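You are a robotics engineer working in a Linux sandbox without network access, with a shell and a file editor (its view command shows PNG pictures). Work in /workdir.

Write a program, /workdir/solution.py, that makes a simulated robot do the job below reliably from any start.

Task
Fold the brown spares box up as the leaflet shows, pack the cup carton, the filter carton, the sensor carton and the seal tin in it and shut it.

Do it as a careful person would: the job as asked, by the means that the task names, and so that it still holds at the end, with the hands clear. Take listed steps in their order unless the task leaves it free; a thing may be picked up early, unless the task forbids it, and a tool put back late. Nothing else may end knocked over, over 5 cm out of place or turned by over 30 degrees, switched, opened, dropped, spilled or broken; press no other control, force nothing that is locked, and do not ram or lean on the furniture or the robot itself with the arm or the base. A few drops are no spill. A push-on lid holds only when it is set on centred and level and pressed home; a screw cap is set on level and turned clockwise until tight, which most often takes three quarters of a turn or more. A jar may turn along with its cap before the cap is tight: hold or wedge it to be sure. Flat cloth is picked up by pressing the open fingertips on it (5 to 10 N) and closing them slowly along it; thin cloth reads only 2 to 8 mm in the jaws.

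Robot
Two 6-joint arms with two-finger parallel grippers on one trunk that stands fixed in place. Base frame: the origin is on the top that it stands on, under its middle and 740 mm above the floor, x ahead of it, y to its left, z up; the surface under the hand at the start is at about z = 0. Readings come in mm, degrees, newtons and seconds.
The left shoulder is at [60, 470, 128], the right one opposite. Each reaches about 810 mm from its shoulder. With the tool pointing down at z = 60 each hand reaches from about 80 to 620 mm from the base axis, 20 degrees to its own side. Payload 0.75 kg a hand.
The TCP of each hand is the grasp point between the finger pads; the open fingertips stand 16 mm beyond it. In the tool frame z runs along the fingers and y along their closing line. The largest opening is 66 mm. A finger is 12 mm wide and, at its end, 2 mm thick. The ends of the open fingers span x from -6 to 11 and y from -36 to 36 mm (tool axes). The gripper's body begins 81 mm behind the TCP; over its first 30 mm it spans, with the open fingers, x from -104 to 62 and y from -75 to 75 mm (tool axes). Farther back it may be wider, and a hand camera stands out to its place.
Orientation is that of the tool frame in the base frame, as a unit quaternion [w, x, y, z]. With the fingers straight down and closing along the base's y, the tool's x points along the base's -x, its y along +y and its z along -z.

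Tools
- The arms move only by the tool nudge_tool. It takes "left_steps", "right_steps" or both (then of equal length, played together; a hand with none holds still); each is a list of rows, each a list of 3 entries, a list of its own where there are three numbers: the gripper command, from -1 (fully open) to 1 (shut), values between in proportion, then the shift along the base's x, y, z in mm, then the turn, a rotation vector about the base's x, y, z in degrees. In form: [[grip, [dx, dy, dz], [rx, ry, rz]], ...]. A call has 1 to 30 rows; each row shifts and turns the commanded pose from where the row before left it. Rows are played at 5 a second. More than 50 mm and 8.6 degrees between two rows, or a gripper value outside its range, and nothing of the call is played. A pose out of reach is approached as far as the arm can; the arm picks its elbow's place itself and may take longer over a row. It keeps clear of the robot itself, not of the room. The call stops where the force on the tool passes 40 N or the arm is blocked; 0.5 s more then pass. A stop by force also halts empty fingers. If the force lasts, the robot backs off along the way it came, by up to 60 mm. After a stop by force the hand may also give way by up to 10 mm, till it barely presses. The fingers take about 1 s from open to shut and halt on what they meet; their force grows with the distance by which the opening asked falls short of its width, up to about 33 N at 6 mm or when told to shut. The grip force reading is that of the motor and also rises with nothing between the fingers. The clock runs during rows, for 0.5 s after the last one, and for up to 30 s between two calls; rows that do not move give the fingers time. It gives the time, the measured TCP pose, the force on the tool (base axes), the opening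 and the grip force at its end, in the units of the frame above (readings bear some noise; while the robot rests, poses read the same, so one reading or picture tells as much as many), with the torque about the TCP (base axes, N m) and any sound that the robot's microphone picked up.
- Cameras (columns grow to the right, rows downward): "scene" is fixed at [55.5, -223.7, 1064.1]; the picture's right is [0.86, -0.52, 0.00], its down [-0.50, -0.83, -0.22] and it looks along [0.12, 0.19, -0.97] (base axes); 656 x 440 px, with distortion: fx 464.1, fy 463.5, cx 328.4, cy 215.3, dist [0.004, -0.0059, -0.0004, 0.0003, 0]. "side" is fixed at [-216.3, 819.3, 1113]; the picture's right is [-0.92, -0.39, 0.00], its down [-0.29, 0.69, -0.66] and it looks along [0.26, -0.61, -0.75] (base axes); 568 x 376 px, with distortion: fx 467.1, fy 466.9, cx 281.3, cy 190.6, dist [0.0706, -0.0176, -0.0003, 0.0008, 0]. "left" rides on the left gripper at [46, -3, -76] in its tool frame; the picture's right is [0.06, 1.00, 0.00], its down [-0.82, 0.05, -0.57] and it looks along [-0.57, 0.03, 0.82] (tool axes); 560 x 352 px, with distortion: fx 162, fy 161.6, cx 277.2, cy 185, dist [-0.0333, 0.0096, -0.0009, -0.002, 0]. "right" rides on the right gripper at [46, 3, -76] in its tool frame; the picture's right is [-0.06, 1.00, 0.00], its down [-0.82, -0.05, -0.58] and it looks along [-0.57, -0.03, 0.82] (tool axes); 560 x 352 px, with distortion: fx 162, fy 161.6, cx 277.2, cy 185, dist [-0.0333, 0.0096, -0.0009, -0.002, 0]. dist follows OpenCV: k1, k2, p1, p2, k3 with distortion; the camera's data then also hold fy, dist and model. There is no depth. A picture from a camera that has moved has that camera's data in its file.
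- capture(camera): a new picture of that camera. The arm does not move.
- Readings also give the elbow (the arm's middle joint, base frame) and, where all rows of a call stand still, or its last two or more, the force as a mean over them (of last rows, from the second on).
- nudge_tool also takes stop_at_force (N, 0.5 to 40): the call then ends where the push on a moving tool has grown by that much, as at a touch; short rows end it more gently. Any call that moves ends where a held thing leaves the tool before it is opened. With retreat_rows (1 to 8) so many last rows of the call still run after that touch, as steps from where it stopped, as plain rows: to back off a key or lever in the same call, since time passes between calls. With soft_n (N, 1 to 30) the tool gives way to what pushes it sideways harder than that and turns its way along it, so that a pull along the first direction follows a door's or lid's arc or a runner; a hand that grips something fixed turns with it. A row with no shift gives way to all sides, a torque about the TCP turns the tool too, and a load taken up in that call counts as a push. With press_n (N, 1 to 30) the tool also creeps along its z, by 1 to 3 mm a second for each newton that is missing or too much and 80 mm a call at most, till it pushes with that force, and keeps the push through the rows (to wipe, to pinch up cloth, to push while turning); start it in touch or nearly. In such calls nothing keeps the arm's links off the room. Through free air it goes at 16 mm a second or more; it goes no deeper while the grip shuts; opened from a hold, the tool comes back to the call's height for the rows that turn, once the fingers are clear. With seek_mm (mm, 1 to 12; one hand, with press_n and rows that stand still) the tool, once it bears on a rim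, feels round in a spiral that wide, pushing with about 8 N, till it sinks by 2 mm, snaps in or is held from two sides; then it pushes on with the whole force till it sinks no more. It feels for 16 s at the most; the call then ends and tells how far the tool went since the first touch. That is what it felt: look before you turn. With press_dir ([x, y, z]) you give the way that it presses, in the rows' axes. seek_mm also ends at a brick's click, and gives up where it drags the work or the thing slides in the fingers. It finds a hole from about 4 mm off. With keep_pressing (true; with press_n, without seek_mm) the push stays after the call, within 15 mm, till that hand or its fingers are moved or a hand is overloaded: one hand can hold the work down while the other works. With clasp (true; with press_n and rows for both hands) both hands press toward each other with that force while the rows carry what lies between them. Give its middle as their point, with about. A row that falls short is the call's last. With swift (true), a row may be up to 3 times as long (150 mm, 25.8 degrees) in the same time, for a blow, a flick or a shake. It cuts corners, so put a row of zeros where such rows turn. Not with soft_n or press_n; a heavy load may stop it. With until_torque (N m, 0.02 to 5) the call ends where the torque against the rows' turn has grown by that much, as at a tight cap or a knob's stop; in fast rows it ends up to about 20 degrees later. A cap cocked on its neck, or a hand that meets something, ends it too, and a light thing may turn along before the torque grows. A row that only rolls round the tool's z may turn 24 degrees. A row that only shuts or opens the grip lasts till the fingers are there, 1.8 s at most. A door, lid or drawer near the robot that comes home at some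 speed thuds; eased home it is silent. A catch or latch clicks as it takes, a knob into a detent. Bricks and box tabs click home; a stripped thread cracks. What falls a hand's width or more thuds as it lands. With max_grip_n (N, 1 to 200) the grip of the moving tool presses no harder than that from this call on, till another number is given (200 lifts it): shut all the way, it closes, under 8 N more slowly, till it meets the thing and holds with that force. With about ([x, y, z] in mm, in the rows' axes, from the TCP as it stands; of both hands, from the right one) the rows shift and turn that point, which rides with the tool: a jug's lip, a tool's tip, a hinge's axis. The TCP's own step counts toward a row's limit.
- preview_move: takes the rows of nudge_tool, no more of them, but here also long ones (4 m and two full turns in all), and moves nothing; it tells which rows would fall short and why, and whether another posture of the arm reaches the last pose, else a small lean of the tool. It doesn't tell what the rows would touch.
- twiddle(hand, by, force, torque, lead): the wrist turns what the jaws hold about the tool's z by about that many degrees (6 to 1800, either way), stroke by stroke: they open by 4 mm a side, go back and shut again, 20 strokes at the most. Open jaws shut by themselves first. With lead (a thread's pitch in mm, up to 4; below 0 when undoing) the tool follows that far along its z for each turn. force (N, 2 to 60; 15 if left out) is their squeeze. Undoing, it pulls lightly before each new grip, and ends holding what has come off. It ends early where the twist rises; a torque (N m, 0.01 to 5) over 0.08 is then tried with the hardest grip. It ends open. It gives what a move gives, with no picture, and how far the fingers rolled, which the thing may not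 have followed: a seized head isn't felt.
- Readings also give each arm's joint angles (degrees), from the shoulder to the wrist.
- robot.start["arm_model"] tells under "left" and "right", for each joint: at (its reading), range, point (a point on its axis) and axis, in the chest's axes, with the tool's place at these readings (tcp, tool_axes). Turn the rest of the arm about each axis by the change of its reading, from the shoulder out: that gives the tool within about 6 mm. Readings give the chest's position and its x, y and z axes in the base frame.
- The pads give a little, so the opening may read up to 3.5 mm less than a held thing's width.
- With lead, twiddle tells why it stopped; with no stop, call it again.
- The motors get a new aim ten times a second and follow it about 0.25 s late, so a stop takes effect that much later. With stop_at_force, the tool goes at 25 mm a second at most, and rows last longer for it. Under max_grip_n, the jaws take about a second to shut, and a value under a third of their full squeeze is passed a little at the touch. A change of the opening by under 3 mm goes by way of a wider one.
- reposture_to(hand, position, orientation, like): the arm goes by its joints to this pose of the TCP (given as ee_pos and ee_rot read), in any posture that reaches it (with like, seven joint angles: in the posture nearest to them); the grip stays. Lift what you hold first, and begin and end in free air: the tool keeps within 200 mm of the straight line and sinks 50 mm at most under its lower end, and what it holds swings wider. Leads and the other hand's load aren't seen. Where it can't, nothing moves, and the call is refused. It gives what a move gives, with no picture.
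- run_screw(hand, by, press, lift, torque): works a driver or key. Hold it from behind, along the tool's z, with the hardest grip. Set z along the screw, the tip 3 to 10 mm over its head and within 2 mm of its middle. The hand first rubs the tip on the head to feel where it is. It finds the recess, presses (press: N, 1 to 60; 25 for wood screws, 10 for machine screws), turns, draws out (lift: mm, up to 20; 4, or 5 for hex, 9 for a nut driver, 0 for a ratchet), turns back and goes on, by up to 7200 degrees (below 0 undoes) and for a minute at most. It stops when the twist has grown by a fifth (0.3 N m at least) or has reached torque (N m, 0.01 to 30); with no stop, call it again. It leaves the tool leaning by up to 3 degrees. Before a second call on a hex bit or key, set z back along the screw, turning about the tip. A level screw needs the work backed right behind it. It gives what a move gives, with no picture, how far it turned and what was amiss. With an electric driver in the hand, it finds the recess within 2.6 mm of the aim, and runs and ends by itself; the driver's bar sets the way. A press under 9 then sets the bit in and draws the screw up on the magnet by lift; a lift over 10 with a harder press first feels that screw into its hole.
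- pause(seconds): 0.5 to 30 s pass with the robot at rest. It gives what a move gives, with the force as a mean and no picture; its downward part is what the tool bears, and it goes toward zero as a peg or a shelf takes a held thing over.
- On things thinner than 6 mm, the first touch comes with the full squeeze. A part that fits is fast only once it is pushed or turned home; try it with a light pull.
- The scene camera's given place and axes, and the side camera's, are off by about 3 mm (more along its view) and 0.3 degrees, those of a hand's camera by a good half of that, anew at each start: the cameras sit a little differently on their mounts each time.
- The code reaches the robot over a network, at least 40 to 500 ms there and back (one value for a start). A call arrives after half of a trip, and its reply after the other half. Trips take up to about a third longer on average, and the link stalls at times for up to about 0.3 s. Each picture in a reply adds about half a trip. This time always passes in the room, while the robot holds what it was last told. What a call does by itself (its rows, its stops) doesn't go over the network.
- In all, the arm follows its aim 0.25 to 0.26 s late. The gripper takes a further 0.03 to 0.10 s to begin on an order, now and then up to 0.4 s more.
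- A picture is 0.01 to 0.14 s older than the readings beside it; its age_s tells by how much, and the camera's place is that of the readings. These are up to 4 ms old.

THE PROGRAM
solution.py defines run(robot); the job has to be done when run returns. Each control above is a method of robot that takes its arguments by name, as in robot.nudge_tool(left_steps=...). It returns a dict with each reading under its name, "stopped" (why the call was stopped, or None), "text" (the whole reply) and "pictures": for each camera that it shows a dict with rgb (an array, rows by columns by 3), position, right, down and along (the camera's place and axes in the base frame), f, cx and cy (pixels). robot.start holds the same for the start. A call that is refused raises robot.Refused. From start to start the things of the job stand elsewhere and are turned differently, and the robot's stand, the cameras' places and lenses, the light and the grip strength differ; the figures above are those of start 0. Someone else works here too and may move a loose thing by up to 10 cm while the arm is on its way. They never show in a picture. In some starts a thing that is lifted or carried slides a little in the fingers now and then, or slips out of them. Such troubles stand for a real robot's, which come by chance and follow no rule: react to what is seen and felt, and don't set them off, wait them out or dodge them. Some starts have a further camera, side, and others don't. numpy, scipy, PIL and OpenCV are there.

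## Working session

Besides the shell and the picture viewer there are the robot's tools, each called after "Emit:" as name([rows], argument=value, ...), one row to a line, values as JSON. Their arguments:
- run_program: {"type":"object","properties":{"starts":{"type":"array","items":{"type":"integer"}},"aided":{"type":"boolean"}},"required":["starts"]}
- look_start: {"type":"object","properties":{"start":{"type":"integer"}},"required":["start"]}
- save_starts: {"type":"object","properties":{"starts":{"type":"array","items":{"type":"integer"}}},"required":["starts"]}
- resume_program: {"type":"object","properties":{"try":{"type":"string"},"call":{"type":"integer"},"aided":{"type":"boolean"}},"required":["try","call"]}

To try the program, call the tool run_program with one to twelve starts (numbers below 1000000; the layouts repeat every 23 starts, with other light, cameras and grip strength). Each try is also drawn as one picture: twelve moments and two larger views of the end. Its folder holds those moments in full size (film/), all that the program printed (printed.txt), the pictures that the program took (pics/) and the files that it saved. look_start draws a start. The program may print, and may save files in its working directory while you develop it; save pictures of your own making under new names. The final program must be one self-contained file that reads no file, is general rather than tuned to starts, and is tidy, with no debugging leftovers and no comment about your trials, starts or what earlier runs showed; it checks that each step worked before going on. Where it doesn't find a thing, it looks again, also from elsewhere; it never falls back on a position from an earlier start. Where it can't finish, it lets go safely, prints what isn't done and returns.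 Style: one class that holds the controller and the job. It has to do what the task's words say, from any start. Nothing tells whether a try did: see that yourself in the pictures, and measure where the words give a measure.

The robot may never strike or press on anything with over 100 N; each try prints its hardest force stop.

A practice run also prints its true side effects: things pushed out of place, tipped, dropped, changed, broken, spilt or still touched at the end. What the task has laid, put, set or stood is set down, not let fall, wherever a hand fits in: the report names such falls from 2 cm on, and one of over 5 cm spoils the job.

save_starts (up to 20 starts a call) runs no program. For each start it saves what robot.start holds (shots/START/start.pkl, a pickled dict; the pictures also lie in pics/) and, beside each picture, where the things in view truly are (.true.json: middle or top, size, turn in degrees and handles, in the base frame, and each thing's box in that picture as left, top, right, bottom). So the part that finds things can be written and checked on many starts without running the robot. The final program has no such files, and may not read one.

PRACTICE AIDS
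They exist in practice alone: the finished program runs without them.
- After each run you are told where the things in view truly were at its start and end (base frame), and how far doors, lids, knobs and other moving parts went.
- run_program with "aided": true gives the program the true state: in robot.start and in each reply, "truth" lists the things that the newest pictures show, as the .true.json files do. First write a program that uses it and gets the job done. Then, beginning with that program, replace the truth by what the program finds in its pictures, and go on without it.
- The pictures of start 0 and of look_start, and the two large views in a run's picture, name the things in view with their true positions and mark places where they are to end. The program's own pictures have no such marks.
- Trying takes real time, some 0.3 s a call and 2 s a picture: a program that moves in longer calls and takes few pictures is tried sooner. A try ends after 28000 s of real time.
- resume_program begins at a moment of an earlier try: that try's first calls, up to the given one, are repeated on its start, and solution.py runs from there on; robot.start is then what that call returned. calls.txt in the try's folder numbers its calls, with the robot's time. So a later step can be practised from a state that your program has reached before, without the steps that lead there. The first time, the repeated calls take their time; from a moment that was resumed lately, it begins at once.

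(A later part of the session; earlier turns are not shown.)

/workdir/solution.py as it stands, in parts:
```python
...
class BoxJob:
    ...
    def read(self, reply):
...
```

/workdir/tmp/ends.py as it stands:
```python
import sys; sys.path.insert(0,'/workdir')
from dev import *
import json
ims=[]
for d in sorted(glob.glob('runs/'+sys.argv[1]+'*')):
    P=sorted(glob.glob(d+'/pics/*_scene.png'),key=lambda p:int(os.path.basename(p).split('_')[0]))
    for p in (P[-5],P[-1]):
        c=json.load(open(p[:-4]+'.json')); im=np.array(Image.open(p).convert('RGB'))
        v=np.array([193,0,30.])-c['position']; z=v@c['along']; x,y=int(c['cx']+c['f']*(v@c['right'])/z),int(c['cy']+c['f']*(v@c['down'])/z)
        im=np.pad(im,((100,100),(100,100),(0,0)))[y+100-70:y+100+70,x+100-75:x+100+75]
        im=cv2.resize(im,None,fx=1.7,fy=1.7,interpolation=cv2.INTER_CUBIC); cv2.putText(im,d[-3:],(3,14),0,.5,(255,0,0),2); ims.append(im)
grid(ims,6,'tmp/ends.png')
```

View /workdir/tmp/ends.png

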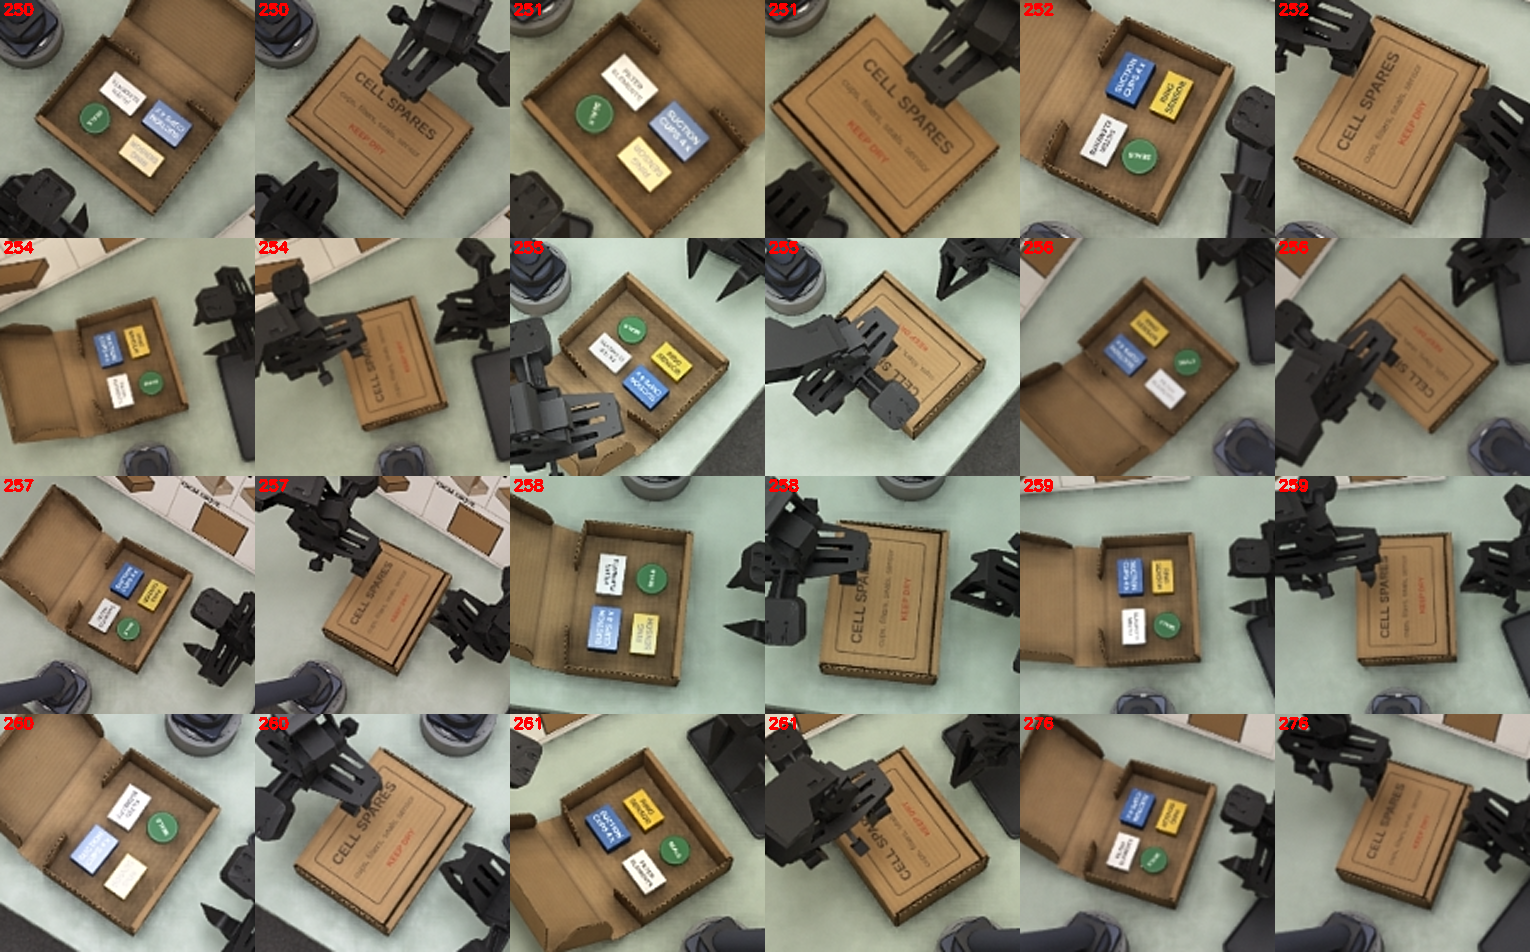

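Emit:
run_program(starts=[263,264,265,266,267,268,269,270,271,272])

```text
start 263: the program ran to its end; ended at 1118 s after 534 calls; force stops 0; side effects: none; picture: runs/085_start263/film.png
truly, at the start (base frame, mm): brown spares box middle [216.0, 93.0, 2.0], turned 1.0 degrees; cup carton middle [227.0, -287.0, 15.0], turned 140.0 degrees; brown spares box inside top [216.0, 95.0, 3.0], turned 1.0 degrees; filter carton middle [164.0, -227.0, 14.0], turned 131.0 degrees; sensor carton middle [286.0, -226.0, 14.0], turned 133.0 degrees; seal tin middle [224.0, -165.0, 14.0], turned 136.0 degrees; brown spares box right front ear middle [338.0, -2.0, 2.0], turned to -0.0 degrees (shut 90.0, open 0.0); brown spares box front wall middle [218.0, -3.0, 2.0], turned to -0.0 degrees (shut 90.0, open 0.0); brown spares box wall top middle [218.0, -30.0, 2.0], turned to -0.0 degrees (shut 90.0, open 0.0); brown spares box inner wall middle [219.0, -57.0, 2.0], turned to 0.0 degrees (shut 90.0, open 0.0); brown spares box right side middle [336.0, 96.0, 2.0], turned to 0.0 degrees (shut 90.0, open 0.0); leaflet middle [492.0, 107.0, 133.0], turned -85.0 degrees; brown spares box left front ear middle [97.0, -7.0, 2.0], turned to -0.0 degrees (shut 90.0, open 0.0); brown spares box right back ear middle [334.0, 191.0, 2.0], turned to 0.0 degrees (shut 90.0, open 0.0); brown spares box back wall middle [214.0, 189.0, 2.0], turned to -0.0 degrees (shut 90.0, open 0.0); brown spares box left side middle [95.0, 91.0, 2.0], turned to 0.0 degrees (shut 90.0, open 0.0)
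truly, at the end (base frame, mm): brown spares box middle [184.0, 2.0, 2.0], turned 4.0 degrees; brown spares box inside top [184.0, 3.0, 3.0], turned 4.0 degrees; leaflet middle [492.0, 107.0, 133.0], turned -85.0 degrees; spares tray middle [226.0, -226.0, 6.0], turned 136.0 degrees; brown spares box right back ear middle [249.0, 75.0, 26.0], turned to 89.4 degrees (shut 90.0, open 0.0); brown spares box wall top middle [188.0, -67.0, 50.0], turned to 81.1 degrees (shut 90.0, open 0.0); brown spares box front wall middle [189.0, -70.0, 26.0], turned to 89.5 degrees (shut 90.0, open 0.0); brown spares box back wall middle [179.0, 74.0, 26.0], turned to 87.4 degrees (shut 90.0, open 0.0); brown spares box inner wall middle [188.0, -63.0, 27.0], turned to 98.0 degrees (shut 90.0, open 0.0); brown spares box lid flap middle [188.0, -58.0, 29.0], turned to 86.5 degrees (shut 90.0, open 0.0); brown spares box right lid wing middle [273.0, 12.0, 31.0], turned to 99.2 degrees (shut 90.0, open 0.0)
truly, parts that move: brown spares box right front ear turns from 90 (shut) to 0 (open) degrees: -0 at the start, -15.9 to 136.6 on the way, 89.6 at the end; brown spares box front wall turns from 90 (shut) to 0 (open) degrees: -0 at the start, -0.7 to 90.8 on the way, 89.5 at the end; brown spares box wall top turns from 90 (shut) to 0 (open) degrees: -0 at the start, -0.2 to 98.3 on the way, 81.1 at the end; brown spares box inner wall turns from 90 (shut) to 0 (open) degrees: 0 at the start, -0.2 to 108.9 on the way, 98 at the end; brown spares box right side turns from 90 (shut) to 0 (open) degrees: 0 at the start, 0 to 141.8 on the way, 89.6 at the end; brown spares box left front ear turns from 90 (shut) to 0 (open) degrees: -0 at the start, -18 to 139.1 on the way, 89.6 at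 the end; brown spares box right back ear turns from 90 (shut) to 0 (open) degrees: 0 at the start, -15.9 to 138.5 on the way, 89.4 at the end; brown spares box back wall turns from 90 (shut) to 0 (open) degrees: -0 at the start, -1.1 to 90.6 on the way, 87.4 at the end

start 264: the program ran to its end; ended at 1106 s after 589 calls; force stops 0; side effects: none; picture: runs/085_start264/film.png
truly, at the start (base frame, mm): brown spares box middle [196.0, 145.0, 2.0], turned -2.0 degrees; cup carton middle [71.0, -310.0, 15.0], turned 122.0 degrees; brown spares box inside top [196.0, 146.0, 3.0], turned -2.0 degrees; filter carton middle [29.0, -234.0, 14.0], turned 113.0 degrees; sensor carton middle [146.0, -270.0, 14.0], turned 115.0 degrees; seal tin middle [106.0, -193.0, 14.0], turned 118.0 degrees; brown spares box right lid wing middle [312.0, 330.0, 2.0], turned to 0.0 degrees (shut 90.0, open 0.0); brown spares box lid flap middle [204.0, 417.0, 2.0], turned to 0.0 degrees (shut 90.0, open 0.0); brown spares box lid middle [202.0, 331.0, 2.0], turned to 0.0 degrees (shut 90.0, open 0.0); brown spares box right back ear middle [319.0, 236.0, 2.0], turned to 0.0 degrees (shut 90.0, open 0.0); spares tray middle [89.0, -252.0, 6.0], turned 118.0 degrees; brown spares box back wall middle [199.0, 240.0, 2.0], turned to -0.0 degrees (shut 90.0, open 0.0); leaflet middle [469.0, 114.0, 133.0], turned -85.0 degrees; brown spares box left lid wing middle [92.0, 337.0, 2.0], turned to 0.0 degrees (shut 90.0, open 0.0); brown spares box right side middle [317.0, 141.0, 2.0], turned to 0.0 degrees (shut 90.0, open 0.0)
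truly, at the end (base frame, mm): brown spares box middle [191.0, -18.0, 2.0], turned 3.0 degrees; brown spares box inside top [191.0, -16.0, 3.0], turned 3.0 degrees; leaflet middle [470.0, 113.0, 133.0], turned -85.0 degrees; brown spares box wall top middle [195.0, -87.0, 50.0], turned to 81.5 degrees (shut 90.0, open 0.0); brown spares box right back ear middle [257.0, 54.0, 26.0], turned to 89.4 degrees (shut 90.0, open 0.0); brown spares box front wall middle [196.0, -90.0, 26.0], turned to 89.5 degrees (shut 90.0, open 0.0); brown spares box inner wall middle [195.0, -83.0, 27.0], turned to 97.5 degrees (shut 90.0, open 0.0); spares tray middle [94.0, -250.0, 6.0], turned 119.0 degrees; brown spares box lid flap middle [195.0, -78.0, 25.0], turned to 85.1 degrees (shut 90.0, open 0.0); brown spares box right side middle [288.0, -13.0, 26.0], turned to 89.8 degrees (shut 90.0, open 0.0); brown spares box back wall middle [187.0, 54.0, 26.0], turned to 87.5 degrees (shut 90.0, open 0.0)
truly, parts that move: brown spares box right lid wing turns from 90 (shut) to 0 (open) degrees: 0 at the start, -0.5 to 165.4 on the way, 96.5 at the end; brown spares box lid flap turns from 90 (shut) to 0 (open) degrees: 0 at the start, -13.9 to 125 on the way, 85.1 at the end; brown spares box lid turns from 90 (shut) to 0 (open) degrees: 0 at the start, -0.2 to 94.7 on the way, 94.7 at the end; brown spares box right back ear turns from 90 (shut) to 0 (open) degrees: 0 at the start, -16.6 to 137.9 on the way, 89.4 at the end; brown spares box back wall turns from 90 (shut) to 0 (open) degrees: -0 at the start, -2.4 to 90.6 on the way, 87.5 at the end; brown spares box left lid wing turns from 90 (shut) to 0 (open) degrees: 0 at the start, 0 to 166.3 on the way, 97.1 at the end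; brown spares box right side turns from 90 (shut) to 0 (open) degrees: 0 at the start, -0.1 to 142 on the way, 89.8 at the end; brown spares box right front ear turns from 90 (shut) to 0 (open) degrees: -0 at the start, -16.7 to 138.2 on the way, 89.6 at the end

start 265: the program ran to its end; ended at 1019 s after 544 calls; force stops 0; side effects: none; picture: runs/085_start265/film.png
truly, at the start (base frame, mm): brown spares box middle [201.0, 98.0, 2.0], turned -9.0 degrees; cup carton middle [191.0, -346.0, 15.0], turned 114.0 degrees; brown spares box inside top [201.0, 100.0, 3.0], turned -9.0 degrees; filter carton middle [160.0, -265.0, 14.0], turned 105.0 degrees; sensor carton middle [271.0, -317.0, 14.0], turned 107.0 degrees; seal tin middle [242.0, -235.0, 14.0], turned 110.0 degrees; brown spares box lid flap middle [242.0, 367.0, 2.0], turned to 0.0 degrees (shut 90.0, open 0.0); brown spares box right lid wing middle [338.0, 268.0, 2.0], turned to 0.0 degrees (shut 90.0, open 0.0); spares tray middle [217.0, -291.0, 6.0], turned 110.0 degrees; brown spares box lid middle [229.0, 282.0, 2.0], turned to 0.0 degrees (shut 90.0, open 0.0); leaflet middle [477.0, 147.0, 133.0], turned -98.0 degrees; brown spares box right back ear middle [334.0, 174.0, 2.0], turned to 0.0 degrees (shut 90.0, open 0.0); brown spares box left lid wing middle [120.0, 301.0, 2.0], turned to 0.0 degrees (shut 90.0, open 0.0); brown spares box back wall middle [215.0, 193.0, 2.0], turned to -0.0 degrees (shut 90.0, open 0.0)
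truly, at the end (base frame, mm): brown spares box middle [191.0, -1.0, 2.0], turned 2.0 degrees; brown spares box inside top [191.0, 1.0, 3.0], turned 2.0 degrees; leaflet middle [477.0, 147.0, 133.0], turned -98.0 degrees; spares tray middle [217.0, -291.0, 6.0], turned 110.0 degrees; brown spares box wall top middle [193.0, -69.0, 50.0], turned to 81.0 degrees (shut 90.0, open 0.0); brown spares box back wall middle [188.0, 72.0, 26.0], turned to 87.5 degrees (shut 90.0, open 0.0); brown spares box front wall middle [193.0, -73.0, 26.0], turned to 89.5 degrees (shut 90.0, open 0.0); brown spares box inner wall middle [193.0, -66.0, 27.0], turned to 98.0 degrees (shut 90.0, open 0.0); brown spares box right lid wing middle [281.0, 7.0, 29.0], turned to 95.5 degrees (shut 90.0, open 0.0); brown spares box lid flap middle [193.0, -61.0, 26.0], turned to 85.6 degrees (shut 90.0, open 0.0)
truly, parts that move: brown spares box lid flap turns from 90 (shut) to 0 (open) degrees: 0 at the start, -24.8 to 125 on the way, 85.6 at the end; brown spares box right lid wing turns from 90 (shut) to 0 (open) degrees: 0 at the start, -0.1 to 160.8 on the way, 95.5 at the end; brown spares box lid turns from 90 (shut) to 0 (open) degrees: 0 at the start, -0.2 to 94.2 on the way, 94.2 at the end; brown spares box right back ear turns from 90 (shut) to 0 (open) degrees: 0 at the start, -17.5 to 138.2 on the way, 89.5 at the end; brown spares box left lid wing turns from 90 (shut) to 0 (open) degrees: 0 at the start, 0 to 168.9 on the way, 98.3 at the end; brown spares box back wall turns from 90 (shut) to 0 (open) degrees: -0 at the start, -1.1 to 90.6 on the way, 87.5 at the end; brown spares box right side turns from 90 (shut) to 0 (open) degrees: 0 at the start, 0 to 142.3 on the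 way, 89.7 at the end; brown spares box left back ear turns from 90 (shut) to 0 (open) degrees: 0 at the start, -37.3 to 136.4 on the way, 89.5 at the end

start 266: the program ran to its end; ended at 1141 s after 551 calls; force stops 0; side effects: none; picture: runs/085_start266/film.png
truly, at the start (base frame, mm): brown spares box middle [168.0, 62.0, 2.0], turned 8.0 degrees; cup carton middle [159.0, -270.0, 15.0], turned 87.0 degrees; brown spares box inside top [168.0, 64.0, 3.0], turned 8.0 degrees; filter carton middle [169.0, -183.0, 14.0], turned 78.0 degrees; sensor carton middle [244.0, -280.0, 14.0], turned 80.0 degrees; seal tin middle [255.0, -194.0, 14.0], turned 83.0 degrees; brown spares box right lid wing middle [249.0, 265.0, 2.0], turned to 0.0 degrees (shut 90.0, open 0.0); spares tray middle [207.0, -232.0, 6.0], turned 83.0 degrees; brown spares box lid flap middle [128.0, 331.0, 2.0], turned to 0.0 degrees (shut 90.0, open 0.0); leaflet middle [483.0, 123.0, 133.0], turned -105.0 degrees; brown spares box right back ear middle [273.0, 174.0, 2.0], turned to 0.0 degrees (shut 90.0, open 0.0); brown spares box lid middle [141.0, 246.0, 2.0], turned to 0.0 degrees (shut 90.0, open 0.0); brown spares box back wall middle [154.0, 157.0, 2.0], turned to -0.0 degrees (shut 90.0, open 0.0)
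truly, at the end (base frame, mm): brown spares box middle [193.0, -9.0, 2.0], turned 5.0 degrees; brown spares box inside top [193.0, -7.0, 3.0], turned 5.0 degrees; leaflet middle [483.0, 123.0, 133.0], turned -105.0 degrees; spares tray middle [207.0, -228.0, 6.0], turned 83.0 degrees; brown spares box wall top middle [199.0, -77.0, 50.0], turned to 80.8 degrees (shut 90.0, open 0.0); brown spares box right back ear middle [257.0, 65.0, 25.0], turned to 89.4 degrees (shut 90.0, open 0.0); brown spares box front wall middle [199.0, -80.0, 26.0], turned to 89.5 degrees (shut 90.0, open 0.0); brown spares box inner wall middle [199.0, -73.0, 27.0], turned to 98.3 degrees (shut 90.0, open 0.0); brown spares box lid flap middle [198.0, -69.0, 28.0], turned to 86.2 degrees (shut 90.0, open 0.0); brown spares box back wall middle [188.0, 64.0, 26.0], turned to 87.4 degrees (shut 90.0, open 0.0)
truly, parts that move: brown spares box right lid wing turns from 90 (shut) to 0 (open) degrees: 0 at the start, 0 to 165 on the way, 98.4 at the end; brown spares box lid flap turns from 90 (shut) to 0 (open) degrees: 0 at the start, -27 to 125.3 on the way, 86.2 at the end; brown spares box right back ear turns from 90 (shut) to 0 (open) degrees: 0 at the start, -27.3 to 136.7 on the way, 89.4 at the end; brown spares box lid turns from 90 (shut) to 0 (open) degrees: 0 at the start, -0.2 to 94.6 on the way, 93.5 at the end; brown spares box back wall turns from 90 (shut) to 0 (open) degrees: -0 at the start, -1.9 to 90.6 on the way, 87.4 at the end; brown spares box inner wall turns from 90 (shut) to 0 (open) degrees: 0 at the start, 0 to 108.6 on the way, 98.3 at the end; brown spares box right side turns from 90 (shut) to 0 (open) degrees: 0 at the start, -0.1 to 146 on the way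, 90 at the end; brown spares box left back ear turns from 90 (shut) to 0 (open) degrees: 0 at the start, -20.1 to 138.6 on the way, 89.4 at the end

start 267: the program ran to its end; ended at 1000 s after 541 calls; force stops 0; side effects: none; picture: runs/085_start267/film.png
truly, at the start (base frame, mm): brown spares box middle [185.0, 80.0, 2.0], turned -10.0 degrees; cup carton middle [184.0, -250.0, 15.0], turned -166.0 degrees; brown spares box inside top [185.0, 82.0, 3.0], turned -10.0 degrees; filter carton middle [98.0, -265.0, 14.0], turned -175.0 degrees; sensor carton middle [169.0, -166.0, 14.0], turned -173.0 degrees; seal tin middle [83.0, -180.0, 14.0], turned -170.0 degrees; brown spares box lid flap middle [234.0, 348.0, 2.0], turned to 0.0 degrees (shut 90.0, open 0.0); brown spares box right lid wing middle [327.0, 247.0, 2.0], turned to 0.0 degrees (shut 90.0, open 0.0); brown spares box lid middle [218.0, 264.0, 2.0], turned to 0.0 degrees (shut 90.0, open 0.0); leaflet middle [491.0, 154.0, 133.0], turned -75.0 degrees; brown spares box right back ear middle [321.0, 152.0, 2.0], turned to 0.0 degrees (shut 90.0, open 0.0); brown spares box left lid wing middle [110.0, 286.0, 2.0], turned to 0.0 degrees (shut 90.0, open 0.0); brown spares box back wall middle [202.0, 175.0, 2.0], turned to -0.0 degrees (shut 90.0, open 0.0)
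truly, at the end (base frame, mm): brown spares box inside top [189.0, -6.0, 3.0], turned 2.0 degrees; leaflet middle [491.0, 154.0, 133.0], turned -75.0 degrees; spares tray middle [134.0, -215.0, 6.0], turned -170.0 degrees; brown spares box wall top middle [192.0, -76.0, 50.0], turned to 81.1 degrees (shut 90.0, open 0.0); brown spares box front wall middle [192.0, -79.0, 26.0], turned to 89.5 degrees (shut 90.0, open 0.0); brown spares box inner wall middle [191.0, -72.0, 27.0], turned to 98.0 degrees (shut 90.0, open 0.0); brown spares box back wall middle [187.0, 65.0, 26.0], turned to 87.5 degrees (shut 90.0, open 0.0); brown spares box lid flap middle [191.0, -68.0, 25.0], turned to 85.4 degrees (shut 90.0, open 0.0)
truly, parts that move: brown spares box lid flap turns from 90 (shut) to 0 (open) degrees: 0 at the start, -16.7 to 125.8 on the way, 85.4 at the end; brown spares box right lid wing turns from 90 (shut) to 0 (open) degrees: 0 at the start, 0 to 161.8 on the way, 95.1 at the end; brown spares box lid turns from 90 (shut) to 0 (open) degrees: 0 at the start, -0.2 to 94.4 on the way, 94.4 at the end; brown spares box right back ear turns from 90 (shut) to 0 (open) degrees: 0 at the start, -18.2 to 138.8 on the way, 89.5 at the end; brown spares box left lid wing turns from 90 (shut) to 0 (open) degrees: 0 at the start, 0 to 164.1 on the way, 95.3 at the end; brown spares box back wall turns from 90 (shut) to 0 (open) degrees: -0 at the start, -1.2 to 90.6 on the way, 87.5 at the end; brown spares box right front ear turns from 90 (shut) to 0 (open) degrees: -0 at the start, -18.2 to 138.1 on the way, 89.6 at the end; brown spares box right side turns from 90 (shut) to 0 (open) degrees: 0 at the start, -0.1 to 142.6 on the way, 90.6 at the end

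start 268: the program ran to its end; ended at 1247 s after 571 calls; force stops 0; side effects: none; picture: runs/085_start268/film.png
truly, at the start (base frame, mm): brown spares box middle [172.0, -143.0, 2.0], turned 146.0 degrees; cup carton middle [268.0, 191.0, 15.0], turned -168.0 degrees; brown spares box inside top [171.0, -145.0, 3.0], turned 146.0 degrees; filter carton middle [182.0, 178.0, 14.0], turned -177.0 degrees; sensor carton middle [256.0, 275.0, 14.0], turned -175.0 degrees; seal tin middle [170.0, 264.0, 14.0], turned -172.0 degrees; brown spares box inner wall middle [257.0, -20.0, 2.0], turned to 0.0 degrees (shut 90.0, open 0.0); brown spares box wall top middle [241.0, -42.0, 2.0], turned to -0.0 degrees (shut 90.0, open 0.0); brown spares box front wall middle [226.0, -64.0, 2.0], turned to -0.0 degrees (shut 90.0, open 0.0); brown spares box left front ear middle [326.0, -131.0, 2.0], turned to -0.0 degrees (shut 90.0, open 0.0); brown spares box left side middle [271.0, -212.0, 2.0], turned to 0.0 degrees (shut 90.0, open 0.0); brown spares box right front ear middle [127.0, 5.0, 2.0], turned to -0.0 degrees (shut 90.0, open 0.0); brown spares box right side middle [72.0, -75.0, 2.0], turned to 0.0 degrees (shut 90.0, open 0.0); spares tray middle [219.0, 228.0, 6.0], turned -172.0 degrees; brown spares box back wall middle [118.0, -222.0, 2.0], turned to -0.0 degrees (shut 90.0, open 0.0); brown spares box left back ear middle [217.0, -290.0, 2.0], turned to 0.0 degrees (shut 90.0, open 0.0)
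truly, at the end (base frame, mm): brown spares box inside top [198.0, 4.0, 3.0], turned 176.0 degrees; spares tray middle [219.0, 228.0, 6.0], turned -172.0 degrees; brown spares box wall top middle [202.0, 74.0, 50.0], turned to 84.6 degrees (shut 90.0, open 0.0); brown spares box front wall middle [203.0, 78.0, 26.0], turned to 89.4 degrees (shut 90.0, open 0.0); brown spares box inner wall middle [202.0, 71.0, 27.0], turned to 94.5 degrees (shut 90.0, open 0.0); brown spares box lid flap middle [202.0, 66.0, 26.0], turned to 85.4 degrees (shut 90.0, open 0.0); brown spares box back wall middle [194.0, -66.0, 26.0], turned to 87.5 degrees (shut 90.0, open 0.0)
truly, parts that move: brown spares box inner wall turns from 90 (shut) to 0 (open) degrees: 0 at the start, 0 to 108.8 on the way, 94.5 at the end; brown spares box wall top turns from 90 (shut) to 0 (open) degrees: -0 at the start, -0.1 to 98.1 on the way, 84.6 at the end; brown spares box front wall turns from 90 (shut) to 0 (open) degrees: -0 at the start, -0 to 90.7 on the way, 89.4 at the end; brown spares box left front ear turns from 90 (shut) to 0 (open) degrees: -0 at the start, -17.7 to 136.9 on the way, 89.6 at the end; brown spares box left side turns from 90 (shut) to 0 (open) degrees: 0 at the start, -0.1 to 142.5 on the way, 90.1 at the end; brown spares box right front ear turns from 90 (shut) to 0 (open) degrees: -0 at the start, -25 to 135.9 on the way, 89.6 at the end; brown spares box right side turns from 90 (shut) to 0 (open) degrees: 0 at the start, 0 to 145.1 on the way, 89.7 at the end; brown spares box back wall turns from 90 (shut) to 0 (open) degrees: -0 at the start, -1.2 to 90.6 on the way, 87.5 at the end

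start 269: the program ran to its end; ended at 1076 s after 548 calls; force stops 0; side effects: none; picture: runs/085_start269/film.png
truly, at the start (base frame, mm): brown spares box middle [210.0, 67.0, 2.0], turned 4.0 degrees; cup carton middle [157.0, -241.0, 15.0], turned 29.0 degrees; brown spares box inside top [210.0, 69.0, 3.0], turned 4.0 degrees; filter carton middle [235.0, -203.0, 14.0], turned 20.0 degrees; sensor carton middle [193.0, -318.0, 14.0], turned 22.0 degrees; seal tin middle [272.0, -282.0, 14.0], turned 25.0 degrees; spares tray middle [214.0, -262.0, 6.0], turned 25.0 degrees; brown spares box right lid wing middle [306.0, 263.0, 2.0], turned to 0.0 degrees (shut 90.0, open 0.0); brown spares box lid flap middle [191.0, 338.0, 2.0], turned to 0.0 degrees (shut 90.0, open 0.0); brown spares box lid middle [197.0, 253.0, 2.0], turned to 0.0 degrees (shut 90.0, open 0.0); brown spares box right back ear middle [323.0, 170.0, 2.0], turned to 0.0 degrees (shut 90.0, open 0.0); brown spares box inner wall middle [221.0, -83.0, 2.0], turned to 0.0 degrees (shut 90.0, open 0.0); leaflet middle [492.0, 79.0, 133.0], turned -90.0 degrees; brown spares box wall top middle [219.0, -56.0, 2.0], turned to -0.0 degrees (shut 90.0, open 0.0); brown spares box back wall middle [203.0, 162.0, 2.0], turned to -0.0 degrees (shut 90.0, open 0.0)
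truly, at the end (base frame, mm): brown spares box middle [191.0, -3.0, 2.0], turned 4.0 degrees; brown spares box inside top [191.0, -1.0, 3.0], turned 4.0 degrees; spares tray middle [214.0, -262.0, 6.0], turned 25.0 degrees; leaflet middle [492.0, 79.0, 133.0], turned -90.0 degrees; brown spares box right back ear middle [256.0, 71.0, 26.0], turned to 89.4 degrees (shut 90.0, open 0.0); brown spares box wall top middle [196.0, -71.0, 50.0], turned to 85.0 degrees (shut 90.0, open 0.0); brown spares box front wall middle [197.0, -74.0, 26.0], turned to 89.4 degrees (shut 90.0, open 0.0); brown spares box back wall middle [186.0, 70.0, 26.0], turned to 87.5 degrees (shut 90.0, open 0.0); brown spares box inner wall middle [196.0, -67.0, 27.0], turned to 94.1 degrees (shut 90.0, open 0.0); brown spares box lid flap middle [196.0, -63.0, 24.0], turned to 84.9 degrees (shut 90.0, open 0.0); brown spares box right lid wing middle [281.0, 9.0, 29.0], turned to 96.1 degrees (shut 90.0, open 0.0)
truly, parts that move: brown spares box right lid wing turns from 90 (shut) to 0 (open) degrees: 0 at the start, -1.2 to 165.3 on the way, 96.1 at the end; brown spares box lid flap turns from 90 (shut) to 0 (open) degrees: 0 at the start, -16.6 to 118.4 on the way, 84.9 at the end; brown spares box lid turns from 90 (shut) to 0 (open) degrees: 0 at the start, -0.2 to 95.3 on the way, 94.8 at the end; brown spares box right back ear turns from 90 (shut) to 0 (open) degrees: 0 at the start, -14.2 to 138.5 on the way, 89.4 at the end; brown spares box inner wall turns from 90 (shut) to 0 (open) degrees: 0 at the start, 0 to 108.9 on the way, 94.1 at the end; brown spares box wall top turns from 90 (shut) to 0 (open) degrees: -0 at the start, -0.1 to 98.5 on the way, 85 at the end; brown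 spares box back wall turns from 90 (shut) to 0 (open) degrees: -0 at the start, -1.2 to 90.6 on the way, 87.5 at the end; brown spares box right front ear turns from 90 (shut) to 0 (open) degrees: -0 at the start, -14.2 to 137.1 on the way, 89.6 at the end

start 270: the program ran to its end; ended at 1171 s after 570 calls; force stops 0; side effects: none; picture: runs/085_start270/film.png
truly, at the start (base frame, mm): brown spares box middle [198.0, 61.0, 2.0], turned -3.0 degrees; cup carton middle [175.0, -285.0, 15.0], turned 80.0 degrees; brown spares box inside top [199.0, 63.0, 3.0], turned -3.0 degrees; filter carton middle [196.0, -201.0, 14.0], turned 71.0 degrees; sensor carton middle [258.0, -306.0, 14.0], turned 73.0 degrees; seal tin middle [280.0, -222.0, 14.0], turned 76.0 degrees; spares tray middle [228.0, -254.0, 6.0], turned 76.0 degrees; leaflet middle [464.0, 181.0, 133.0], turned -82.0 degrees; brown spares box lid flap middle [214.0, 333.0, 2.0], turned to 0.0 degrees (shut 90.0, open 0.0); brown spares box right lid wing middle [319.0, 243.0, 2.0], turned to 0.0 degrees (shut 90.0, open 0.0); brown spares box lid middle [209.0, 247.0, 2.0], turned to 0.0 degrees (shut 90.0, open 0.0); brown spares box right back ear middle [324.0, 149.0, 2.0], turned to 0.0 degrees (shut 90.0, open 0.0)
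truly, at the end (base frame, mm): brown spares box middle [189.0, -9.0, 2.0], turned 4.0 degrees; brown spares box inside top [189.0, -8.0, 3.0], turned 4.0 degrees; leaflet middle [464.0, 181.0, 133.0], turned -82.0 degrees; spares tray middle [228.0, -254.0, 6.0], turned 76.0 degrees; brown spares box wall top middle [193.0, -78.0, 50.0], turned to 83.6 degrees (shut 90.0, open 0.0); brown spares box right back ear middle [254.0, 64.0, 26.0], turned to 89.4 degrees (shut 90.0, open 0.0); brown spares box front wall middle [194.0, -81.0, 26.0], turned to 89.4 degrees (shut 90.0, open 0.0); brown spares box inner wall middle [193.0, -74.0, 27.0], turned to 95.5 degrees (shut 90.0, open 0.0); brown spares box lid flap middle [193.0, -69.0, 26.0], turned to 85.6 degrees (shut 90.0, open 0.0); brown spares box back wall middle [184.0, 63.0, 26.0], turned to 87.5 degrees (shut 90.0, open 0.0)
truly, parts that move: brown spares box lid flap turns from 90 (shut) to 0 (open) degrees: 0 at the start, -18.1 to 122.4 on the way, 85.6 at the end; brown spares box right lid wing turns from 90 (shut) to 0 (open) degrees: 0 at the start, -0.7 to 164.4 on the way, 97.2 at the end; brown spares box lid turns from 90 (shut) to 0 (open) degrees: 0 at the start, -0.2 to 94.8 on the way, 94.1 at the end; brown spares box right back ear turns from 90 (shut) to 0 (open) degrees: 0 at the start, -15.5 to 138.1 on the way, 89.4 at the end; brown spares box right front ear turns from 90 (shut) to 0 (open) degrees: -0 at the start, -15.6 to 138.2 on the way, 89.6 at the end; brown spares box inner wall turns from 90 (shut) to 0 (open) degrees: 0 at the start, -0.1 to 109.4 on the way, 95.5 at the end; brown spares box back wall turns from 90 (shut) to 0 (open) degrees: -0 at the start, -1.2 to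 90.5 on the way, 87.5 at the end; brown spares box left lid wing turns from 90 (shut) to 0 (open) degrees: 0 at the start, 0 to 164 on the way, 96.3 at the end

start 271: the program ran to its end; ended at 1112 s after 545 calls; force stops 0; side effects: none; picture: runs/085_start271/film.png
truly, at the start (base frame, mm): brown spares box middle [179.0, 113.0, 2.0], turned 17.0 degrees; cup carton middle [257.0, -282.0, 15.0], turned -168.0 degrees; brown spares box inside top [179.0, 115.0, 3.0], turned 17.0 degrees; filter carton middle [171.0, -295.0, 14.0], turned -177.0 degrees; sensor carton middle [246.0, -198.0, 14.0], turned -175.0 degrees; seal tin middle [160.0, -208.0, 14.0], turned -172.0 degrees; brown spares box right lid wing middle [228.0, 327.0, 2.0], turned to 0.0 degrees (shut 90.0, open 0.0); spares tray middle [209.0, -245.0, 6.0], turned -172.0 degrees; brown spares box right back ear middle [266.0, 240.0, 2.0], turned to 0.0 degrees (shut 90.0, open 0.0); leaflet middle [476.0, 113.0, 133.0], turned -99.0 degrees; brown spares box lid flap middle [99.0, 373.0, 2.0], turned to 0.0 degrees (shut 90.0, open 0.0); brown spares box lid middle [124.0, 291.0, 2.0], turned to 0.0 degrees (shut 90.0, open 0.0); brown spares box right side middle [295.0, 149.0, 2.0], turned to 0.0 degrees (shut 90.0, open 0.0)
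truly, at the end (base frame, mm): brown spares box middle [188.0, -9.0, 2.0], turned 3.0 degrees; brown spares box inside top [188.0, -7.0, 3.0], turned 3.0 degrees; leaflet middle [476.0, 113.0, 133.0], turned -99.0 degrees; spares tray middle [209.0, -245.0, 6.0], turned -172.0 degrees; brown spares box right back ear middle [254.0, 63.0, 26.0], turned to 89.4 degrees (shut 90.0, open 0.0); brown spares box wall top middle [191.0, -77.0, 50.0], turned to 82.3 degrees (shut 90.0, open 0.0); brown spares box front wall middle [192.0, -80.0, 26.0], turned to 89.4 degrees (shut 90.0, open 0.0); brown spares box inner wall middle [191.0, -73.0, 27.0], turned to 96.7 degrees (shut 90.0, open 0.0); brown spares box lid flap middle [191.0, -69.0, 25.0], turned to 85.2 degrees (shut 90.0, open 0.0); brown spares box back wall middle [184.0, 64.0, 26.0], turned to 87.5 degrees (shut 90.0, open 0.0)
truly, parts that move: brown spares box right lid wing turns from 90 (shut) to 0 (open) degrees: 0 at the start, -0.3 to 160.6 on the way, 92.3 at the end; brown spares box right back ear turns from 90 (shut) to 0 (open) degrees: 0 at the start, -13.5 to 137.4 on the way, 89.4 at the end; brown spares box lid flap turns from 90 (shut) to 0 (open) degrees: 0 at the start, -16.5 to 120.7 on the way, 85.2 at the end; brown spares box lid turns from 90 (shut) to 0 (open) degrees: 0 at the start, -0.2 to 94.5 on the way, 94.5 at the end; brown spares box right side turns from 90 (shut) to 0 (open) degrees: 0 at the start, -0.1 to 141 on the way, 89.7 at the end; brown spares box back wall turns from 90 (shut) to 0 (open) degrees: -0 at the start, -1.3 to 90.6 on the way, 87.5 at the end; brown spares box right front ear turns from 90 (shut) to 0 (open) degrees: -0 at the start, -13.5 to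 137.5 on the way, 89.6 at the end; brown spares box left back ear turns from 90 (shut) to 0 (open) degrees: 0 at the start, -16.6 to 138.1 on the way, 89.5 at the end

start 272: the program ran to its end; ended at 1096 s after 560 calls; force stops 0; side effects: none; picture: runs/085_start272/film.png
truly, at the start (base frame, mm): brown spares box middle [146.0, -144.0, 2.0], turned -165.0 degrees; cup carton middle [134.0, 312.0, 15.0], turned -42.0 degrees; brown spares box inside top [146.0, -146.0, 3.0], turned -165.0 degrees; filter carton middle [195.0, 250.0, 14.0], turned -51.0 degrees; sensor carton middle [72.0, 254.0, 14.0], turned -49.0 degrees; seal tin middle [132.0, 190.0, 14.0], turned -46.0 degrees; brown spares box lid flap middle [217.0, -407.0, 2.0], turned to 0.0 degrees (shut 90.0, open 0.0); brown spares box left lid wing middle [301.0, -298.0, 2.0], turned to 0.0 degrees (shut 90.0, open 0.0); brown spares box lid middle [194.0, -324.0, 2.0], turned to 0.0 degrees (shut 90.0, open 0.0); spares tray middle [132.0, 252.0, 6.0], turned -46.0 degrees; brown spares box left back ear middle [287.0, -205.0, 2.0], turned to 0.0 degrees (shut 90.0, open 0.0); brown spares box back wall middle [171.0, -237.0, 2.0], turned to -0.0 degrees (shut 90.0, open 0.0); brown spares box right lid wing middle [89.0, -355.0, 2.0], turned to 0.0 degrees (shut 90.0, open 0.0); brown spares box left side middle [262.0, -113.0, 2.0], turned to 0.0 degrees (shut 90.0, open 0.0); brown spares box right back ear middle [54.0, -267.0, 2.0], turned to 0.0 degrees (shut 90.0, open 0.0)
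truly, at the end (base frame, mm): brown spares box middle [193.0, 14.0, 2.0], turned 177.0 degrees; spares tray middle [132.0, 252.0, 6.0], turned -46.0 degrees; brown spares box wall top middle [197.0, 83.0, 50.0], turned to 86.4 degrees (shut 90.0, open 0.0); brown spares box front wall middle [198.0, 86.0, 26.0], turned to 89.4 degrees (shut 90.0, open 0.0); brown spares box inner wall middle [197.0, 79.0, 26.0], turned to 92.7 degrees (shut 90.0, open 0.0); brown spares box lid flap middle [197.0, 74.0, 28.0], turned to 86.3 degrees (shut 90.0, open 0.0); brown spares box back wall middle [189.0, -58.0, 26.0], turned to 87.4 degrees (shut 90.0, open 0.0); brown spares box left side middle [290.0, 9.0, 26.0], turned to 89.6 degrees (shut 90.0, open 0.0)
truly, parts that move: brown spares box lid flap turns from 90 (shut) to 0 (open) degrees: 0 at the start, -23.9 to 127.4 on the way, 86.3 at the end; brown spares box left lid wing turns from 90 (shut) to 0 (open) degrees: 0 at the start, -0.1 to 165.5 on the way, 97.8 at the end; brown spares box lid turns from 90 (shut) to 0 (open) degrees: 0 at the start, -0.2 to 93.5 on the way, 93.3 at the end; brown spares box left back ear turns from 90 (shut) to 0 (open) degrees: 0 at the start, -30.8 to 137.5 on the way, 89.4 at the end; brown spares box back wall turns from 90 (shut) to 0 (open) degrees: -0 at the start, -1.7 to 90.5 on the way, 87.4 at the end; brown spares box right lid wing turns from 90 (shut) to 0 (open) degrees: 0 at the start, -0.1 to 166 on the way, 98.8 at the end; brown spares box left side turns from 90 (shut) to 0 (open) degrees: 0 at the start, -0.1 to 147.5 on the way, 89.6 at the end; brown spares box right back ear turns from 90 (shut) to 0 (open) degrees: 0 at the start, -26.8 to 137.4 on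 the way, 90 at the end
```

```bash
cd /workdir && python3 tmp/ends.py 085 && cmp solution.py tmp/solution_084.py && echo same && wc solution.py && ls
```

```text
same
  1852  12987 109436 solution.py
__pycache__
build.py
chk.py
dev.py
ed.py
events.py
exp1.py
hdr.py
kin.py
mk.py
mock.py
mockall.sh
pics
res.sh
runs
shots
show.py
solution.py
src
start0
tmp
tools.py
```

View /workdir/tmp/ends.png

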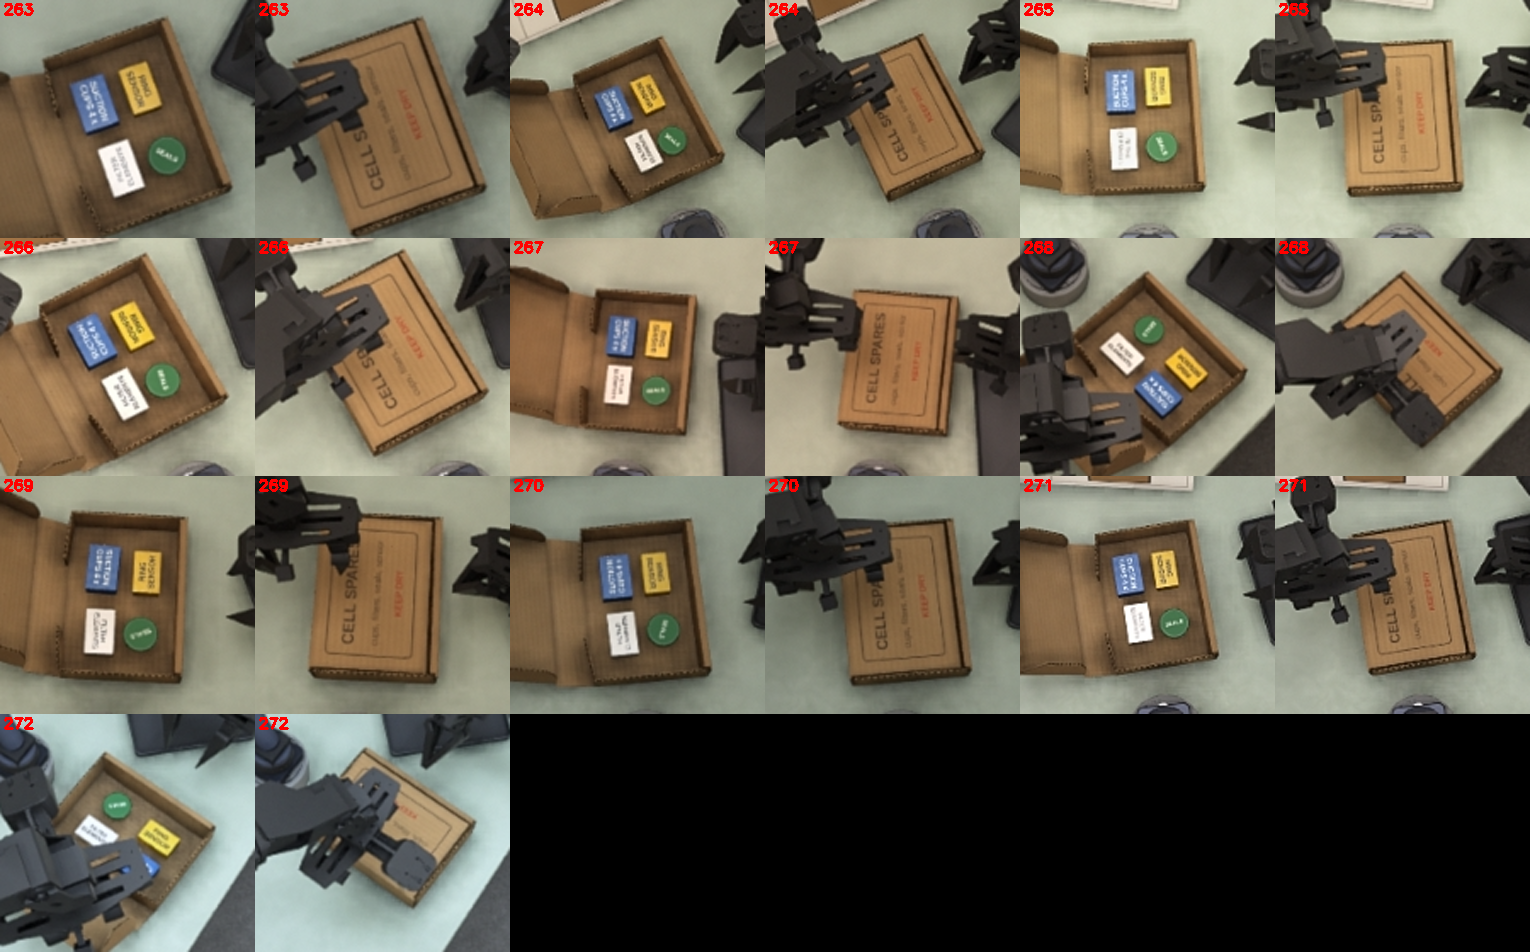

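```bash
cd /workdir && cat tmp/ends.py && ls runs | tail -30 && grep -nE "open\(|pickle|truth|imwrite|\.save|np\.load|import " solution.py
```

```text
import sys; sys.path.insert(0,'/workdir')
from dev import *
import json
ims=[]
for d in sorted(glob.glob('runs/'+sys.argv[1]+'*')):
    P=sorted(glob.glob(d+'/pics/*_scene.png'),key=lambda p:int(os.path.basename(p).split('_')[0]))
    for p in (P[-5],P[-1]):
        c=json.load(open(p[:-4]+'.json')); im=np.array(Image.open(p).convert('RGB'))
        v=np.array([193,0,30.])-c['position']; z=v@c['along']; x,y=int(c['cx']+c['f']*(v@c['right'])/z),int(c['cy']+c['f']*(v@c['down'])/z)
        im=np.pad(im,((100,100),(100,100),(0,0)))[y+100-70:y+100+70,x+100-75:x+100+75]
        im=cv2.resize(im,None,fx=1.7,fy=1.7,interpolation=cv2.INTER_CUBIC); cv2.putText(im,d[-3:],(3,14),0,.5,(255,0,0),2); ims.append(im)
grid(ims,6,'tmp/ends.png')
083_start236
083_start238
083_start239
083_start240
083_start241
083_start242
083_start243
083_start253
084_start250
084_start251
084_start252
084_start254
084_start255
084_start256
084_start257
084_start258
084_start259
084_start260
084_start261
084_start276
085_start263
085_start264
085_start265
085_start266
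085_start267
085_start268
085_start269
085_start270
085_start271
085_start272
7:import re
8:from collections import namedtuple
9:from contextlib import suppress
10:from itertools import product
12:import cv2
13:import numpy as np
14:from scipy.ndimage import map_coordinates
15:from scipy.spatial.distance import cdist
16:from scipy.spatial.transform import Rotation
```

```bash
cd /workdir && ls runs/085_start272 runs/085_start272/film; for d in runs/084_start* runs/085_start*; do echo "$d: $(wc -l < $d/printed.txt) | $(tail -1 $d/printed.txt | cut -c1-120)"; done; grep -niE "trial|\bstart [0-9]|earlier run|debug|TODO|XXX" solution.py; grep -nE "^class |^def " solution.py; python3 -c "import ast;ast.parse(open('solution.py').read());print('parses')"
```

```text
runs/085_start272:
calls.txt
film
film.png
pics
printed.txt
solution.py

runs/085_start272/film:
00_0s.png
01_85s.png
02_177s.png
03_379s.png
04_499s.png
05_601s.png
06_716s.png
07_806s.png
08_888s.png
09_966s.png
10_1020s.png
11_1096s.png
runs/084_start250: 0 | 
runs/084_start251: 0 | 
runs/084_start252: 0 | 
runs/084_start254: 0 | 
runs/084_start255: 0 | 
runs/084_start256: 0 | 
runs/084_start257: 0 | 
runs/084_start258: 0 | 
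runs/084_start259: 0 | 
runs/084_start260: 0 | 
runs/084_start261: 0 | 
runs/084_start276: 0 | 
runs/085_start263: 0 | 
runs/085_start264: 0 | 
runs/085_start265: 0 | 
runs/085_start266: 0 | 
runs/085_start267: 0 | 
runs/085_start268: 0 | 
runs/085_start269: 0 | 
runs/085_start270: 0 | 
runs/085_start271: 0 | 
runs/085_start272: 0 | 
699:        trials = [(name,) for name in doubtful] + [(PANELS[name][0], name) for name in doubtful if PANELS[name][0] in doubtful]
701:            gain, angles = max((self.measure(views, *names) for names in trials), key=lambda entry: entry[0])
89:def turn(vector):
94:def turn_of(matrix):
99:def about(axis, angle):
109:def unit(vector):
114:def aim(along, closing):
121:def lean(across, along, closing):
131:class Trouble(Exception):
135:class BoxJob:
1851:def run(robot):
parses
```

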